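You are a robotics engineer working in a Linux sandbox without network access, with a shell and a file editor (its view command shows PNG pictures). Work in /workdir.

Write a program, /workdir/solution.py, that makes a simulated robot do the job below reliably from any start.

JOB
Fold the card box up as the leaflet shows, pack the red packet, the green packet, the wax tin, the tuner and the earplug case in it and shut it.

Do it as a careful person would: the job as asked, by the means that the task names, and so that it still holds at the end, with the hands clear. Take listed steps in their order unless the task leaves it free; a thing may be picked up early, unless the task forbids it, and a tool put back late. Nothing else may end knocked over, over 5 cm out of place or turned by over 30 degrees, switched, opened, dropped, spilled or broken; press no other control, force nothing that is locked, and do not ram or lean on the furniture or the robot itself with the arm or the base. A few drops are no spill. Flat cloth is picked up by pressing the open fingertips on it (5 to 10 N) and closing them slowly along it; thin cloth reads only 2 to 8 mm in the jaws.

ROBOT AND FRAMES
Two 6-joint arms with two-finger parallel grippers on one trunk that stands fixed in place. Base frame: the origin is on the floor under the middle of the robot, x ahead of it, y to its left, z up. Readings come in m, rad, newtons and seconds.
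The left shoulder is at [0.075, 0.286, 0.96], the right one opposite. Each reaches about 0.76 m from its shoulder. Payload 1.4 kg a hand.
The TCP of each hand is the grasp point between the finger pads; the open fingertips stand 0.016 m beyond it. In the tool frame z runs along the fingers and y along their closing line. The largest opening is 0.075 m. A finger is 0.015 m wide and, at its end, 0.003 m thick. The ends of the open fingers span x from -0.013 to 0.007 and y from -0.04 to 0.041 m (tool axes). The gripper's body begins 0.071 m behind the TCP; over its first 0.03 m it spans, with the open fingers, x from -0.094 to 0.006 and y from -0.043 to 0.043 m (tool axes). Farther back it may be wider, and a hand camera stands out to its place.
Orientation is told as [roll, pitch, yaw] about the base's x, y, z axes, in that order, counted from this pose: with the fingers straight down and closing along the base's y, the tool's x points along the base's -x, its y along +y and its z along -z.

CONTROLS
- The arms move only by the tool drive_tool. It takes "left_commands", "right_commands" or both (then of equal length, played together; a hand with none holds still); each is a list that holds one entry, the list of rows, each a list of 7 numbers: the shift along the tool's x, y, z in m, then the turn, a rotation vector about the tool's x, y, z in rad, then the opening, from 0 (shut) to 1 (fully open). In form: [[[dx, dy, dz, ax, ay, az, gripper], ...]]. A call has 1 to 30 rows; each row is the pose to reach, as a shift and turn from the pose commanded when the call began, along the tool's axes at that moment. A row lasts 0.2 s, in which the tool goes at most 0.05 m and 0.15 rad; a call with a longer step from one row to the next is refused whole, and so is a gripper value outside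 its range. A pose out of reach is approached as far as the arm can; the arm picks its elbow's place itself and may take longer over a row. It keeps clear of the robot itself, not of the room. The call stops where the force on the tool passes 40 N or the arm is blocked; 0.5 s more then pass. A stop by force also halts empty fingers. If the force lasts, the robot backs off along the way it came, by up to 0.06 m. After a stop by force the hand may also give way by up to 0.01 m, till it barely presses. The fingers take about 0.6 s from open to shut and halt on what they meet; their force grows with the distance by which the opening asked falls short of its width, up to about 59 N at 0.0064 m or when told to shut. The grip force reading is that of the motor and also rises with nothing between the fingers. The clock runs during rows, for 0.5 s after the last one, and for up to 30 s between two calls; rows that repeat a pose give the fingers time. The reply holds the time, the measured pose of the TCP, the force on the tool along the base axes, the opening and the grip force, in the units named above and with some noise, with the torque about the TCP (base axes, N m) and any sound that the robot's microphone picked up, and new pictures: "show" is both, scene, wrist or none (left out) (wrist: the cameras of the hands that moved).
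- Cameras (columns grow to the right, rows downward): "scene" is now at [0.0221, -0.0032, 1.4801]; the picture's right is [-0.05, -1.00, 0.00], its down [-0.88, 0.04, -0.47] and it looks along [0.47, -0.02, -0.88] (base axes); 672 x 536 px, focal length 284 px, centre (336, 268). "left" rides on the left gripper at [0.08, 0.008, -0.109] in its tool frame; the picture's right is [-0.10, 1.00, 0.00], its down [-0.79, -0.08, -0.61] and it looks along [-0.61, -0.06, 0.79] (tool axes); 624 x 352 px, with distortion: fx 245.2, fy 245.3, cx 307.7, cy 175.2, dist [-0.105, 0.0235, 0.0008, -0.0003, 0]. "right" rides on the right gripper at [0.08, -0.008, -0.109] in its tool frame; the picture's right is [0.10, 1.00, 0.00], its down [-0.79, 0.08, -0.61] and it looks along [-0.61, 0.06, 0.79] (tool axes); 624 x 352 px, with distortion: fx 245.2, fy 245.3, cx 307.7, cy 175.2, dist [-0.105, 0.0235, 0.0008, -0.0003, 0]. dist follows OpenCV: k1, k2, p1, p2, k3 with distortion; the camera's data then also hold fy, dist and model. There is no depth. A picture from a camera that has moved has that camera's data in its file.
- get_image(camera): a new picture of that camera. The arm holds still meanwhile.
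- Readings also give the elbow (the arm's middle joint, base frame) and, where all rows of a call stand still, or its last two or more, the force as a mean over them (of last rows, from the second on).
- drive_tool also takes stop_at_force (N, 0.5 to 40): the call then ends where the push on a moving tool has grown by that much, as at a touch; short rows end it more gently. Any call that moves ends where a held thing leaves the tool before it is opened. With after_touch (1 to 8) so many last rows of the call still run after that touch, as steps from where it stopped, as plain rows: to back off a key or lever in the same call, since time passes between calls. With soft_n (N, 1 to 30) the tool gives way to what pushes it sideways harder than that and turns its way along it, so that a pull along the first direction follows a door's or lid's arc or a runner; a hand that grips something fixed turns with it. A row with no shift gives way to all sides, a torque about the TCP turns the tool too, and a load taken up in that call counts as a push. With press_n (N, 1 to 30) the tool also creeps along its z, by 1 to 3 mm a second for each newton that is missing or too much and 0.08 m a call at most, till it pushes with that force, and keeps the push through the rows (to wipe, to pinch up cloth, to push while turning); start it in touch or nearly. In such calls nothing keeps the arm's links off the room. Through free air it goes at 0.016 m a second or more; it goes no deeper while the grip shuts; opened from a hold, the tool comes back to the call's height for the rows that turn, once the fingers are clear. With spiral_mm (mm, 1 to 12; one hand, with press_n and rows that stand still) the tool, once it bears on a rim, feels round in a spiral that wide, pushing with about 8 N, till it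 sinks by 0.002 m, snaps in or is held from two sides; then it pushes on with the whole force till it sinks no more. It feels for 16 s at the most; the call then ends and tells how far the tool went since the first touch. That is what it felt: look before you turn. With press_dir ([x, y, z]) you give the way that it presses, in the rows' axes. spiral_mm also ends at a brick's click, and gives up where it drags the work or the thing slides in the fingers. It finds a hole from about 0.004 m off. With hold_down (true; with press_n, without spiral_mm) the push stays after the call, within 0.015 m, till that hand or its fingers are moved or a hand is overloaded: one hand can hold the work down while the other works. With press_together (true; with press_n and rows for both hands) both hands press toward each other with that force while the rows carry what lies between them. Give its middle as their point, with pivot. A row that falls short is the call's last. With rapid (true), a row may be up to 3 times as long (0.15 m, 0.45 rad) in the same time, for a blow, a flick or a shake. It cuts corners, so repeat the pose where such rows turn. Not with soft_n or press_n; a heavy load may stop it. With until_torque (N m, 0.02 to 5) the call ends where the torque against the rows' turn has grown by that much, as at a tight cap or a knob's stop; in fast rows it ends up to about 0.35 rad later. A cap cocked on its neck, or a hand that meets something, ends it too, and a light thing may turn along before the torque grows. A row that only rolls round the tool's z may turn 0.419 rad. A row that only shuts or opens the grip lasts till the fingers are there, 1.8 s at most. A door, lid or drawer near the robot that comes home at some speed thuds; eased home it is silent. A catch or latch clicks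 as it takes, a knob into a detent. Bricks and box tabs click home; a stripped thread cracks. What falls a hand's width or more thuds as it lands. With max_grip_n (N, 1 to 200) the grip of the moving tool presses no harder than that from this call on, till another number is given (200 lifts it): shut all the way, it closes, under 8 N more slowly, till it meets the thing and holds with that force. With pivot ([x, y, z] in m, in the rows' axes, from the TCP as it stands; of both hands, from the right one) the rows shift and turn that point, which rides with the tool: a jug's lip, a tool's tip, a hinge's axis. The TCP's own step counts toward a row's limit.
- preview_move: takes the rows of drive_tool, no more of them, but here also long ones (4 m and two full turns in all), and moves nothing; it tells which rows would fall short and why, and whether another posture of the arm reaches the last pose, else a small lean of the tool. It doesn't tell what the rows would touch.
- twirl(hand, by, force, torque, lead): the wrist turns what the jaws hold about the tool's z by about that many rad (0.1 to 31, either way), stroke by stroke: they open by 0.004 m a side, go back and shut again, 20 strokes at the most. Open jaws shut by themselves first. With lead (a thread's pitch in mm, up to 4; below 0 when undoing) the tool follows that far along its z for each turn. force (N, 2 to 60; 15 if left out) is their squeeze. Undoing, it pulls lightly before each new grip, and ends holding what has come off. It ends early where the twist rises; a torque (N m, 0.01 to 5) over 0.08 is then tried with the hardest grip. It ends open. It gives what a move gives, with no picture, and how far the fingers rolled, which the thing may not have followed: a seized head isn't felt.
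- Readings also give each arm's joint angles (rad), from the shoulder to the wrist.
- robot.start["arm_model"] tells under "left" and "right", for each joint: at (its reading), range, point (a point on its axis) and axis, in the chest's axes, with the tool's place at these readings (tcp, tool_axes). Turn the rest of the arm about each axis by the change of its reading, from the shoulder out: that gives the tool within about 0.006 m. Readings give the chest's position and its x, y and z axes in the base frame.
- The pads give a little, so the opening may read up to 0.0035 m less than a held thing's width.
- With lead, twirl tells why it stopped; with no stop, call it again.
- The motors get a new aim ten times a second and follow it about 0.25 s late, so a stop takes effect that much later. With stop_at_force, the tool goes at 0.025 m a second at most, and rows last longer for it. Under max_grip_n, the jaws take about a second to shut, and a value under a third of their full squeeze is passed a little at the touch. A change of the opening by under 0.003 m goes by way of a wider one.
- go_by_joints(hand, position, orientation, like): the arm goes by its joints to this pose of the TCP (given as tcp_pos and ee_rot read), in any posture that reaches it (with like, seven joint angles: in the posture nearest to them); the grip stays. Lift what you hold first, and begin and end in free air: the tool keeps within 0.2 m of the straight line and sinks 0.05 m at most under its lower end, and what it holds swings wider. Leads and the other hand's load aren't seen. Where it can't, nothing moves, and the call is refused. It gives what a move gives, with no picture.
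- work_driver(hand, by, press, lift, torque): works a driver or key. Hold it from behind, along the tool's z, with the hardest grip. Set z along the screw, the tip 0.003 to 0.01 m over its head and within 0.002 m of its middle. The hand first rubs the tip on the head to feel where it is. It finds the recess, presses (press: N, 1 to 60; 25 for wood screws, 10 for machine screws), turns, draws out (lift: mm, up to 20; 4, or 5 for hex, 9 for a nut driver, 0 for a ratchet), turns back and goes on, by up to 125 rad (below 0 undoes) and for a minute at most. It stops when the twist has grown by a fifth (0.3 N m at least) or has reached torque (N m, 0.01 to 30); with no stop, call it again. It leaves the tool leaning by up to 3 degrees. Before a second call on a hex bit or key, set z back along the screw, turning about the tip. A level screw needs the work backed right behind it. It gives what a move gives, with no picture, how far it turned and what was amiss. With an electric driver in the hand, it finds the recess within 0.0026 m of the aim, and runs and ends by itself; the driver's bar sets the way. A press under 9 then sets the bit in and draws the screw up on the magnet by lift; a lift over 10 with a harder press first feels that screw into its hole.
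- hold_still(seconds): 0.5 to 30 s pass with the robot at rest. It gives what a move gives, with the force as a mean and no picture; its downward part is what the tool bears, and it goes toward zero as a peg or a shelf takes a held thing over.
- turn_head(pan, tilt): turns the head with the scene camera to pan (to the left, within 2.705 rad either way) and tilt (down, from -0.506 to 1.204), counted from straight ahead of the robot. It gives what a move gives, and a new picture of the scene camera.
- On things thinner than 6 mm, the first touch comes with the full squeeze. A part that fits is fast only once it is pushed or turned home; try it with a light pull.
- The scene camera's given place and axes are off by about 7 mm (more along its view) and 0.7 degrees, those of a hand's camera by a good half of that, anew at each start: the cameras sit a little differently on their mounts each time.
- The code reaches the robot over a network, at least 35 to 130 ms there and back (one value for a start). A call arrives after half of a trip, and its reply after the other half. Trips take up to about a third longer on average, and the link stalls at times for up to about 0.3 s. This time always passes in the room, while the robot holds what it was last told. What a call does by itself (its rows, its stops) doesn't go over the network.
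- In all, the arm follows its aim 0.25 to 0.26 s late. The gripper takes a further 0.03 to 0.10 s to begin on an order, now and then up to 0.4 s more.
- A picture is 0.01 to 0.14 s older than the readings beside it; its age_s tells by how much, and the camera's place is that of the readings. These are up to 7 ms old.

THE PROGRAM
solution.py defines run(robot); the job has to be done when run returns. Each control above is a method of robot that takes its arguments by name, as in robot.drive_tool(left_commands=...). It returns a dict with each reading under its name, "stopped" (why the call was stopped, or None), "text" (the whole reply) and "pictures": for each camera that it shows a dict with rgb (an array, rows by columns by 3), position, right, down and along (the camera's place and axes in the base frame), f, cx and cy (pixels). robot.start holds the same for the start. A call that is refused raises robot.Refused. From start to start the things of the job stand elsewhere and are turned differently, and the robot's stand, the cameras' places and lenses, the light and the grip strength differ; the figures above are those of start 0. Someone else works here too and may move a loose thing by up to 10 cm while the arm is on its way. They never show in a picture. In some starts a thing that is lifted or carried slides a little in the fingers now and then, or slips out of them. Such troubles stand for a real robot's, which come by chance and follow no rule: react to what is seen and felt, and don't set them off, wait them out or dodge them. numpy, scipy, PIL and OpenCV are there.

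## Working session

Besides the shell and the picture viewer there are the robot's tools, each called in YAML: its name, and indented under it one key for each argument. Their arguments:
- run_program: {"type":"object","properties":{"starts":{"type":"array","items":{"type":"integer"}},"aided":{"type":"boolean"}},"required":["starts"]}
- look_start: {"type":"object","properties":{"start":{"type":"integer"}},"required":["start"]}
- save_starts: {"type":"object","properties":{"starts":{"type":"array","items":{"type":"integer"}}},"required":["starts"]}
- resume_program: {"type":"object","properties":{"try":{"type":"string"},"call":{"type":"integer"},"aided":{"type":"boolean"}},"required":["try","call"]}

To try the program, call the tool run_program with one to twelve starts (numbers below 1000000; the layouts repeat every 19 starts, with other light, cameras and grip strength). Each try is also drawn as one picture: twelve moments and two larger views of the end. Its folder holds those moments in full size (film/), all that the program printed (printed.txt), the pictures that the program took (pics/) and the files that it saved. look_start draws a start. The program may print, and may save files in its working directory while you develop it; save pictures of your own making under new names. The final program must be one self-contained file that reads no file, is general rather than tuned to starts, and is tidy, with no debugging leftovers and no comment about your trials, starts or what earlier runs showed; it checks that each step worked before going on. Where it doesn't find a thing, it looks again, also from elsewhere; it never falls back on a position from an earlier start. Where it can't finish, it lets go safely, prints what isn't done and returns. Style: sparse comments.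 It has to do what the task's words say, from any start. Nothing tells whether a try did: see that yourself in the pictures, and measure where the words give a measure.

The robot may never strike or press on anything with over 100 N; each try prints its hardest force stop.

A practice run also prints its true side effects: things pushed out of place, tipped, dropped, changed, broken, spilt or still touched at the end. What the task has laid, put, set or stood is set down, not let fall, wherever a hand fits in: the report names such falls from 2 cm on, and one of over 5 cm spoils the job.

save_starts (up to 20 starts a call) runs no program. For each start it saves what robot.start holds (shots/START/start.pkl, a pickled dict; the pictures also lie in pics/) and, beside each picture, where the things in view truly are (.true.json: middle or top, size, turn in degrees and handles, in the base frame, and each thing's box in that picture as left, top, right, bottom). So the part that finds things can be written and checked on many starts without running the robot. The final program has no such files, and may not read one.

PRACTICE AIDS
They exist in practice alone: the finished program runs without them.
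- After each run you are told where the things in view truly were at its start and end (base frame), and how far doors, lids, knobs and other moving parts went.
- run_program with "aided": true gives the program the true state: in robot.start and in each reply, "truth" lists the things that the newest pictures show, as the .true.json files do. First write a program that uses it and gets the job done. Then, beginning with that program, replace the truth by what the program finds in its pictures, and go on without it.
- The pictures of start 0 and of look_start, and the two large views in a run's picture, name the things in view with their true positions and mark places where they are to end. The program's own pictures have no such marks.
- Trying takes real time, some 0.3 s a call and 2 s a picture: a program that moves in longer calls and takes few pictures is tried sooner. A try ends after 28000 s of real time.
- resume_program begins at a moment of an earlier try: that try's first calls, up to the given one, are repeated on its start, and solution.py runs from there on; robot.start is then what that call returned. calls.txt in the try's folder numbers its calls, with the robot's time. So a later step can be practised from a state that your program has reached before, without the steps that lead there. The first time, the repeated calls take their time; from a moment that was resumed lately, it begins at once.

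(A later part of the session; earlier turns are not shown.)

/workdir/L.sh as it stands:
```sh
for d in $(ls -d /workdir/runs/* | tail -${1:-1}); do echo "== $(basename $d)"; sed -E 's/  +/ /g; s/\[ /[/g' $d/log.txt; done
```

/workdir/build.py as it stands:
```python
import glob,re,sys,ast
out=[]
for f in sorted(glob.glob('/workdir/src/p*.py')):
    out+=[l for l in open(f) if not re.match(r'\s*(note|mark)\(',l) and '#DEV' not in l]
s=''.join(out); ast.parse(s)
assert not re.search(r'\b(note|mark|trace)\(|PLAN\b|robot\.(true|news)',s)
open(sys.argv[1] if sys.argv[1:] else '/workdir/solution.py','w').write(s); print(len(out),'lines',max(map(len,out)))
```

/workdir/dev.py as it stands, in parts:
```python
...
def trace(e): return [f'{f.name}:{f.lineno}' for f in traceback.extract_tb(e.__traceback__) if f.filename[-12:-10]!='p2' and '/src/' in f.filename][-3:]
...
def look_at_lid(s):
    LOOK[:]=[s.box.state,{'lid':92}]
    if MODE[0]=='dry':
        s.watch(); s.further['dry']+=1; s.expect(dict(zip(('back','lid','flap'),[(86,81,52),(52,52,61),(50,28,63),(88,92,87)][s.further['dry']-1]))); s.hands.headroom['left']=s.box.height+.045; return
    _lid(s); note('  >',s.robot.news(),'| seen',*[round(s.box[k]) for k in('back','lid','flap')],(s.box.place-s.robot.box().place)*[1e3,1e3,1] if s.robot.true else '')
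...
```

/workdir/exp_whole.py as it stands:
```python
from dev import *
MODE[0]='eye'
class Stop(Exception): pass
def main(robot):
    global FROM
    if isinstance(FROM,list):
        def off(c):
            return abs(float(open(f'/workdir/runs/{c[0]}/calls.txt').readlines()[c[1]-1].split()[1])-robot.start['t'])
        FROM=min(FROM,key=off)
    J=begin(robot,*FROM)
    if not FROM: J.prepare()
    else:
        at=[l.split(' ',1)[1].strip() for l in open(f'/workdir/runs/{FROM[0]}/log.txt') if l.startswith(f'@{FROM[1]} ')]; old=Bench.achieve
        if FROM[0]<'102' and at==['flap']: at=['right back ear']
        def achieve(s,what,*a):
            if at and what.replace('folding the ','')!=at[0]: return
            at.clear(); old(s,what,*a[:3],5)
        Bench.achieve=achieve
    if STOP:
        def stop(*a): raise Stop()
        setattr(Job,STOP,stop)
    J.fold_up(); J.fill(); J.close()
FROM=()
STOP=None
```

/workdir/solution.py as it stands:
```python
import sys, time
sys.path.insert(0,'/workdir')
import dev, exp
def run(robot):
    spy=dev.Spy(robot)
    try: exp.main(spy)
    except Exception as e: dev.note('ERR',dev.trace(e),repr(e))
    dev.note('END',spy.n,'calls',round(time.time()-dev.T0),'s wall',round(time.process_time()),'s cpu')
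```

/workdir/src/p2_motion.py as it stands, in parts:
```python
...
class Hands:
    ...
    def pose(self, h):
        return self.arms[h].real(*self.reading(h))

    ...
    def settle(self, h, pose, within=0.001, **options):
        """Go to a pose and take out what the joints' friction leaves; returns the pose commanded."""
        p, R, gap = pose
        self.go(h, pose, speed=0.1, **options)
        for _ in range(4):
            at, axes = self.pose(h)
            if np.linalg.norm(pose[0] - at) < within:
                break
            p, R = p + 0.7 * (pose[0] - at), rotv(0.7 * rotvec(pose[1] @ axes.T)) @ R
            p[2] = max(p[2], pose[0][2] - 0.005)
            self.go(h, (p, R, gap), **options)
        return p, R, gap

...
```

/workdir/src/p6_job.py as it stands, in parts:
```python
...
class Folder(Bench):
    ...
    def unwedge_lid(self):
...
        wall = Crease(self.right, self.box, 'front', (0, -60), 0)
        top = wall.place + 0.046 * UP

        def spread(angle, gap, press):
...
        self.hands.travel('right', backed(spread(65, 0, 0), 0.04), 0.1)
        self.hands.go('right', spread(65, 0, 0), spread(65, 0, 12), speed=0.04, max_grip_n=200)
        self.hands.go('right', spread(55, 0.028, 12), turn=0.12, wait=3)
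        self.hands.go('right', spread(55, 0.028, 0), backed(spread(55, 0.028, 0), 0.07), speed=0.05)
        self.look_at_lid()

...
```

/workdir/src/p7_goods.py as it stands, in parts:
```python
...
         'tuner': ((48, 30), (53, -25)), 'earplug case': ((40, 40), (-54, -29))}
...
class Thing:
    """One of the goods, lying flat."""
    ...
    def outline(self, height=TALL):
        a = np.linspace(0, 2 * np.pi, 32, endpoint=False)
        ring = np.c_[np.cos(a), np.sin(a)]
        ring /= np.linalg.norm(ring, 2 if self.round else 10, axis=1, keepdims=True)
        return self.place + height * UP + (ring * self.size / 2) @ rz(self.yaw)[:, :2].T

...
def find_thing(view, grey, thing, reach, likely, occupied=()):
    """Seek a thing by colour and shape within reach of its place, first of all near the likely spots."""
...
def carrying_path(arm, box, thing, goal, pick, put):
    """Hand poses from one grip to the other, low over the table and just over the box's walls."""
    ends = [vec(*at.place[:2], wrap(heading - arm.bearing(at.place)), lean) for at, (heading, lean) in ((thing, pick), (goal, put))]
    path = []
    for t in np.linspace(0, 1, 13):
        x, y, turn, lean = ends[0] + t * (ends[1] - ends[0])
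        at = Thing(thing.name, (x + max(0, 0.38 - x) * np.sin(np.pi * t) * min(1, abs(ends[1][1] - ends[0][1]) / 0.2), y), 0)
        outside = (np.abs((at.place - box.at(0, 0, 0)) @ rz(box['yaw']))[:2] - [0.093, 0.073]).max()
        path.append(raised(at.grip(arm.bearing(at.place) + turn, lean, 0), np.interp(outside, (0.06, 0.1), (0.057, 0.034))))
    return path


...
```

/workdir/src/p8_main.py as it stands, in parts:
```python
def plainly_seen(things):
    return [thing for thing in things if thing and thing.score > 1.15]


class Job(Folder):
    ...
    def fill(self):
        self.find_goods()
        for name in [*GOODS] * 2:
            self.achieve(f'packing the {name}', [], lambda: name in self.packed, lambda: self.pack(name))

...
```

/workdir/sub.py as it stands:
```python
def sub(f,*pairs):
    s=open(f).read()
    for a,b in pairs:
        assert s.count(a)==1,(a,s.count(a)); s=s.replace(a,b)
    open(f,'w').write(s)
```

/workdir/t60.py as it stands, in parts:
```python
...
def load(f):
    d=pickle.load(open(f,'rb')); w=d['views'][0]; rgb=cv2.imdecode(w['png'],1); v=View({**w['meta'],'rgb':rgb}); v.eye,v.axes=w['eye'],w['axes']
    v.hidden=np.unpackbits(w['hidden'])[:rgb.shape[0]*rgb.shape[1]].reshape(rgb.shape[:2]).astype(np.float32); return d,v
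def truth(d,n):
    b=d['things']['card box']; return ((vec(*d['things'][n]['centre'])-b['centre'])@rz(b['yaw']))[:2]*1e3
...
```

```bash
cd /workdir; sh L.sh 1 | tail -n +21 | grep -v "true [rgwe]"; grep unwedge $(ls -d runs/* | tail -1)/trace.txt | cut -c1-150
```

```text
 > !x+3 !top-9 !inner+8
 seen [54.4 -37.9] 0.98 true [52.8 -38.4 0. ] 88.0
 true tuner [52.8 -38.4 0. ] 88.0 0
packed {'green packet', 'red packet', 'wax tin', 'earplug case'}
 short -3.33
 pushed rbe=90 back=85 lid=72 flap=102
 short -3.4
 > lbe=89 lid=88 flap=90 | seen 86 85 91 [1.6 0.7 3.6]
 > back=49 lid=49 flap=70 | seen 46 52 72 [3.6 -2. 0.5]
 short -4.86
 pushed yaw=-2 back=84 lw=88 lid=73 flap=93
 short -3.93
 > lid=87 flap=91 | seen 86 85 91 [1.2 -1.8 0.3]
 > y=117 back=49 lid=50 flap=70 | seen 47 53 72 [2.9 -0.9 0.4]
 short -5.77
 pushed back=84 lid=73 flap=98
 short -3.46
 > lid=85 flap=91 | seen 86 85 91 [0. 3.5 2.5]
@673 shutting the lid
 > top=93 inner=86 back=48 lid=51 flap=71 | seen 47 53 72 [3. -1. 0.3]
@683 packing the wax tin
 wax t 1.71 [363. 92.] 0 [0.45, 0.044, 7.0, 20.0, 90.0, 20.0]
 wax t 1.38 [361. 92.] 0 [0.7, 0.044, 37.0, 20.0, 90.0, 20.0]
 grip 42.7 22.5 [0.2 1.5 0.5]
 put 42.7 [0.8 -0.1 1.4]
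 > !x+3 !top-11 !inner+11 !lbe+6
 seen [4. -28.2] 1.69 true [3.5 -27.9 0. ] 98.0
@705 packing the tuner
 tuner 1.13 [412. 86.] 92 [0.63, 0.03, 44.0, 20.0, 90.0, 20.0]
 tuner 1.13 [412. 86.] 92 [0.83, 0.03, 44.0, 20.0, 90.0, 20.0]
 grip 29.2 20.5 [-0.9 -0.4 -1.8]
 put 29.2 [0.2 0.8 1.8]
 > !x+3 !y-3 !top-11 !inner+11 !lbe+6
 seen [54.4 -21.4] 1.24 true [55.4 -23. 0. ] 89.0
@728 shutting the lid
 short -5.41
 pushed back=85 lid=74 flap=94
 short -4.07
 > back=87 lid=95 flap=85 | seen 90 91 85 [1.7 3. 2.5]
 true tuner [56. -24. 0.] 89.0 0
END 749 calls 308 s wall 41 s cpu
610 unwedge_lid:470 r(-0,-79,84) e(-0,-2,1) F(-5,-4,1) g14.8/0 
611 unwedge_lid:471 r(-1,-64,46) e(13,17,37) F(0,-3,10) g0.0/44 
612 unwedge_lid:472 r(3,-43,48) e(19,28,35) F(2,1,7) g27.1/0 yaw=-2 back=49 lid=50 flap=70
613 unwedge_lid:473 r(0,-87,110) e(0,2,-3) F(2,2,-1) g27.7/0 
642 unwedge_lid:470 r(-1,-79,84) e(-1,-2,1) F(-2,-2,0) g0.0/43 
643 unwedge_lid:471 r(-1,-63,47) e(12,19,38) F(-1,-5,12) g0.0/44 
644 unwedge_lid:472 r(2,-43,49) e(17,30,35) F(2,3,7) g27.0/0 back=49 lid=51 flap=70
645 unwedge_lid:473 r(0,-87,110) e(0,1,-2) F(4,2,-1) g27.5/0 
674 unwedge_lid:470 r(-2,-79,85) e(-2,-2,1) F(-2,-1,1) g0.0/43 
675 unwedge_lid:471 r(-0,-62,42) e(14,18,34) F(-0,-2,9) g0.0/43 flap=101
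676 unwedge_lid:472 r(3,-43,47) e(19,28,34) F(2,2,8) g27.6/0 top=93 back=49 lid=51 flap=71
677 unwedge_lid:473 r(0,-88,111) e(0,1,-2) F(-3,-0,-0) g28.3/0 
```

```bash
cd /workdir; python - <<'E'
from sub import sub
sub('src/p2_motion.py',
("            p[2] = max(p[2], pose[0][2] - 0.005)\n",""),
("if np.linalg.norm(pose[0] - at) < within:","if np.linalg.norm(pose[0] - at) < within or at[2] > p[2] + 0.008:"),
('"""Go to a pose and take out what the joints\' friction leaves; returns the pose commanded."""','"""Go to a pose and take out what friction leaves, unless the hand rests on something; returns the pose commanded."""'))
sub('src/p6_job.py',("(0, -60), 0)\n        top","(0, -62), 0)\n        top"))
sub('src/p7_goods.py',("(0.057, 0.034)","(0.063, 0.036)"))
sub('src/p8_main.py',("[*GOODS] * 2","[*GOODS] * 3"))
E
cat > t66.py <<'E'
from t60 import *
def one(f):
    d,v=load(f); o=[]
    if d['camera']!='scene' or 'tuner' not in d['things'] or 'card box' not in d['things']: return o
    box=Box(**d['box'])
    for n,g in zip(GOODS,d['found']):
        if n not in d['things'] or np.abs(truth(d,n)).max()>90: continue
        if n=='tuner': g=find_thing(v,d['grey'],Thing('tuner',box.place,0),.1,[box.place],[x.place for x in plainly_seen(d['found'][:3])])
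        if g and g.score>.9:
            P=(g.outline()-box.at(0,0,0))@rz(box['yaw'])*1e3; o.append((n,np.abs(P[:,0]).max(),P[:,1].min(),P[:,1].max()))
    return o
if __name__=='__main__':
    F=sorted(sum((glob.glob(f'runs/{a}*/seek*.pkl') for a in sys.argv[1:]),[]))
    R=sum(Pool(2).map(one,F,4),[])
    for n in GOODS:
        A=np.array([r[1:] for r in R if r[0]==n]); print(n,len(A),np.sort(A[:,0])[-3:],np.sort(A[:,1])[:8],np.sort(A[:,2])[-3:])
E
time timeout 500 python t66.py 08[3-9] 09 10 111
python - <<'E'
import glob,re,numpy as np
Z=[]
for f in glob.glob('/workdir/runs/10*/trace.txt')+glob.glob('/workdir/runs/097*/trace.txt')+glob.glob('/workdir/runs/111*/trace.txt'):
    for l in open(f):
        m=re.match(r'\d+ pack:(\d+) r\(.*?\) e\(.*?,.*?,(.*?)\)',l)
        if m: Z.append(int(float(m[2])))
print(np.unique(Z,return_counts=True))
E
```

```text
red packet 221 [62.9 63.3 63.3] [-4.5 -3.  -3.  -2.9 -2.8 -2.8 -2.7 -2.7] [60.8 60.9 61.3]
green packet 177 [62.6 62.9 63.2] [-0.8 -0.8 -0.7 -0.6  0.   0.1  0.2  0.7] [57.3 57.4 57.5]
wax tin 134 [27.8 28.1 29.8] [-53.9 -53.8 -53.8 -53.6 -53.6 -53.6 -53.4 -53.4] [-4.1 -4.1 -4. ]
tuner 88 [73.8 80.  81.2] [-57.4 -57.1 -56.8 -56.5 -56.4 -56.1 -56.1 -55.9] [-1.1  2.8  3.9]
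earplug case 44 [74.7 74.8 75. ] [-55.6 -55.2 -53.4 -53.4 -53.4 -53.3 -53.2 -53.1] [-7.7 -7.6 -7.3]
(array([-10,  -9,  -8,  -7,  -6,  -5,  -4,  -3,  -2,  -1,   0,   1,   2,
         3,   4,   5,   6,   8,  10]), array([  1,   4,  14,  29,  94,  98, 107,  65,  31,  45, 162, 356, 466,
       381, 176,  45,  10,   1,   1]))
real	0m47.488s
user	1m31.529s
sys	0m0.864s
```

```bash
cd /workdir && grep -B3 -A2 -E "pack:[0-9]+ r\([^)]*\) e\([^,]*,[^,]*,(8|10)\)" runs/10*/trace.txt runs/097*/trace.txt runs/111*/trace.txt | cut -c6-130; grep -E "lift_flap:[0-9]+ l" runs/10*/trace.txt runs/097*/trace.txt | grep -E "F\([^,]*,[^,]*,-?[0-2]\)" | grep -oE "e\([^)]*\)" | cut -d, -f3 | tr -d ')' | sort -n | uniq -c | tr '\n' ' '
```

```text
104_start411/trace.txt-495 pack:87 r(54,-28,31) e(2,-0,3) F(-1,-1,0) g29.2/22 
104_start411/trace.txt-496 pack:88 r(54,-27,12) e(0,1,3) F(-2,-4,1) g29.2/21 
104_start411/trace.txt-497 pack:88 r(54,-26,12) e(1,1,6) F(3,3,3) g29.2/22 
104_start411/trace.txt:498 pack:88 r(54,-26,12) e(1,2,8) F(3,3,4) g29.2/22 
104_start411/trace.txt:499 pack:88 r(55,-27,11) e(2,1,10) F(-1,-2,4) g29.2/21 
104_start411/trace.txt-500 pack:93 r(55,-28,6) e(1,0,4) F(-1,-2,1) g37.4/0 
104_start411/trace.txt-501 pack:94 r(53,-29,63) e(-1,-2,-6) F(-2,-4,-1) g37.4/0 
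      3 -6       3 -5      17 -4      41 -3      81 -2      72 -1      37 -0      63 0     177 1     243 2     148 3      44 4       9 5       1 6 
```

```bash
cd /workdir && python - <<'E'
from sub import sub
sub('dev.py',("[(86,81,52),(52,52,61),(50,28,63),(88,92,87)]","[(86,81,52),(52,52,61),(86,85,91),(50,28,63),(88,92,87)]"))
E
time timeout 570 python sweep.py | cut -c1-330
```

```text
11: ok 378
18: ok 378
3: ok 378
4: ok 378
7: OFF -13.   6. -10. raise_back:424 | ok 378
9: ok 378
1: ok 378
5: ok 378
6: ok 379
8: ok 378
12: ok 378
13: ok 378
15: ok 378
17: ok 377
0: ok 378
2: ok 380
10: ok 378
14: ok 378
16: ok 378
d-11: ROOM -0.003 left 3 roll_front:349 lift_flap:140 | unreachable (12 14 array(323.2 448.  785.3) array(-43.8  56.7  83.4  75.5  51.2 -57.1)) | TROUBLE the left hand cannot reach <lambda>:529 raise_back:443 stand_lid:417 | folding the back: the left hand cannot reach | DRY ERR fold_up:539 fold:528 achieve:38 Failure(folding th
d-8: ok 378
d-6: ok 378
d6: ok 384
d8: ok 384
d11: ROOM -0.006 right 4 raise_back:433 pin:242 | ok 385
r-7: OFF -13.   6. -10. raise_back:424 | ok 378
r7: ok 378
l-4: ok 378
l4: ok 378
real	2m35.049s
user	5m0.847s
sys	0m0.418s
```

```bash
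cd /workdir && python build.py && cp solution.py good/v6.py && rm -rf good/src_v6 && cp -r src good/src_v6 && python -m pyflakes solution.py 2>&1 | head; diff good/v5.py solution.py | grep '^>' | cut -c1-160; cp exp.py exp_517.py; cp exp_whole.py exp.py
```

```text
1808 lines 150
python3.13: No module named pyflakes
>         """Go to a pose and take out what friction leaves, unless the hand rests on something; returns the pose commanded."""
>             if np.linalg.norm(pose[0] - at) < within or at[2] > p[2] + 0.008:
>             pose = *self.pose(h), np.clip(self.gap(h) + 0.01, 0.023, OPENING)
>     @property
>     def closure(self):
>         """The lid's angle to the table: 180 when it is shut."""
>         return self['back'] + self['lid']
> 
>     best = max(fits, key=lambda fit: support(views, maps, fit))
>     # A flap that is in but not right down shows as a band of the front wall's shade.
>     bands = np.array([[best.at(x, y, z) for x in range(-50, 51, 5)] for y, z in ((-73, 25), (-60, 53), (50, 52))])
>     wall, flap, top = np.median(sample(views[1].light, views[1].project(bands)), 1)
>     if best.closure > 150 and abs(flap - top) > 2 * abs(flap - wall) + 0.06 * top:
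>         return refine(views, box.changed({'back': 86, 'lid': 85, 'flap': 91}), {key: spreads[key] for key in PLACE}, (6, 4, 3, 2))
>     return best
>             self.working = creases
>         hands.travel('right', backed(curling(3, 0, 0.06, 0.05), 0.05), 0.1)
>         hands.go('right', curling(3, 0, 0.06, 0.05), speed=0.05, max_grip_n=200)
>         hands.go('right', curling(6, 0, 0.046, 0.045), curling(13, 1, 0.038, 0.038), curling(25, push / 2 - 1, 0.033, 0.028),
>     def unwedge_lid(self):
>         """One fingertip pins the top of the front wall while the other pushes the flap off that wall and up."""
>         wall = Crease(self.right, self.box, 'front', (0, -62), 0)
>         top = wall.place + 0.046 * UP
> 
>         def spread(angle, gap, press):
>             return self.right.pushing(wall.hand(top + gap / 2 * wall.ray(angle + 90), angle, gap, 0), -press * (UP + 0.2 * wall.way), top)
>         self.hands.travel('right', backed(spread(65, 0, 0), 0.04), 0.1)
>         self.hands.go('right', spread(65, 0, 0), spread(65, 0, 12), speed=0.04, max_grip_n=200)
>         self.hands.go('right', spread(55, 0.028, 12), turn=0.12, wait=3)
>         self.hands.go('right', spread(55, 0.028, 0), backed(spread(55, 0.028, 0), 0.07), speed=0.05)
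>         self.look_at_lid()
> 
> GOODS = {'red packet': ((56, 40), (-41, 30)), 'green packet': ((50, 34), (35, 33)), 'wax tin': ((44, 44), (1, -27)),
>          'tuner': ((48, 30), (53, -25)), 'earplug case': ((40, 40), (-54, -29))}
>     def lies_near(self, other):
>         return np.linalg.norm(self.place - other.place) < 0.018
> 
>         return (np.abs((self.place - box.at(0, 0, 0)) @ rz(box['yaw']))[:2] < [0.085, 0.065]).all()
> 
>     def clears_lid(self, box, spare):
>         """Whether it lies inside of where the lid's flap and wings come down."""
>         return (np.abs((self.outline() - box.at(0, 8, 0)) @ rz(box['yaw']))[:, :2] + spare < [0.086, 0.0655]).all()
>             'tuner': (-np.maximum(r, b) - 4 * np.maximum(0, r - b - 0.1), np.arange(0.25, 1.1, 0.1)),
>         path.append(raised(at.grip(arm.bearing(at.place) + turn, lean, 0), np.interp(outside, (0.06, 0.1), (0.063, 0.036))))
>     goal, spare = slot(box, thing.name), 0.01 if thing.lies_in(box) else 0.016
>             merits = merit(thing, turn, lean, width + spare), merit(goal, to, lean - less, width + 0.007)
>         path = [thing.grip(*pick, width + spare), *carrying_path(arm, box, thing, goal, pick, put), goal.grip(*put, width + 0.007)]
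>         self.spare = 0.0
>         if thing and name in self.taken and thing.lies_in(self.box):
>             if thing.lies_near(slot(self.box, name)) and thing.clears_lid(self.box, self.spare) or self.further[name] > 4:
>             # Packed things lie in the walls' shade, so a faint sighting does not count for those.
>             if name not in self.packed or plainly_seen([thing]) or thing and thing.score > 0.9 and thing.lies_near(self.goods[name]):
>             seen, *beside = self.seek('right', [thing, *(other for other in others if other.name not in self.packed)], 0.12)
>             # The front wall may hide a thing in the box from this camera.
>             if plainly_seen([seen]) or not thing.lies_in(self.box):
>                 thing = seen
>         if width < 0.012 or self.further[name] < 4 and abs(width - put[2] + 0.008) > 0.005:
>         for name in [*GOODS] * 3:
>     def work_lid(self):
>         """Shut the lid, or open one that has stuck and see that nothing lies in its way."""
>         if self.box.closure < 150:
>             return self.shut()
>         if self.box['flap'] < 72:
>             self.free_lid()
>         else:
>             self.spare = 0.003
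>             self.unwedge_lid()
>         if self.box.closure < 150:
>             self.fill()
> 
>         self.achieve('shutting the lid', ['back', 'lid', 'flap'], lambda: self.box.closure > 174, self.work_lid, 8)
```

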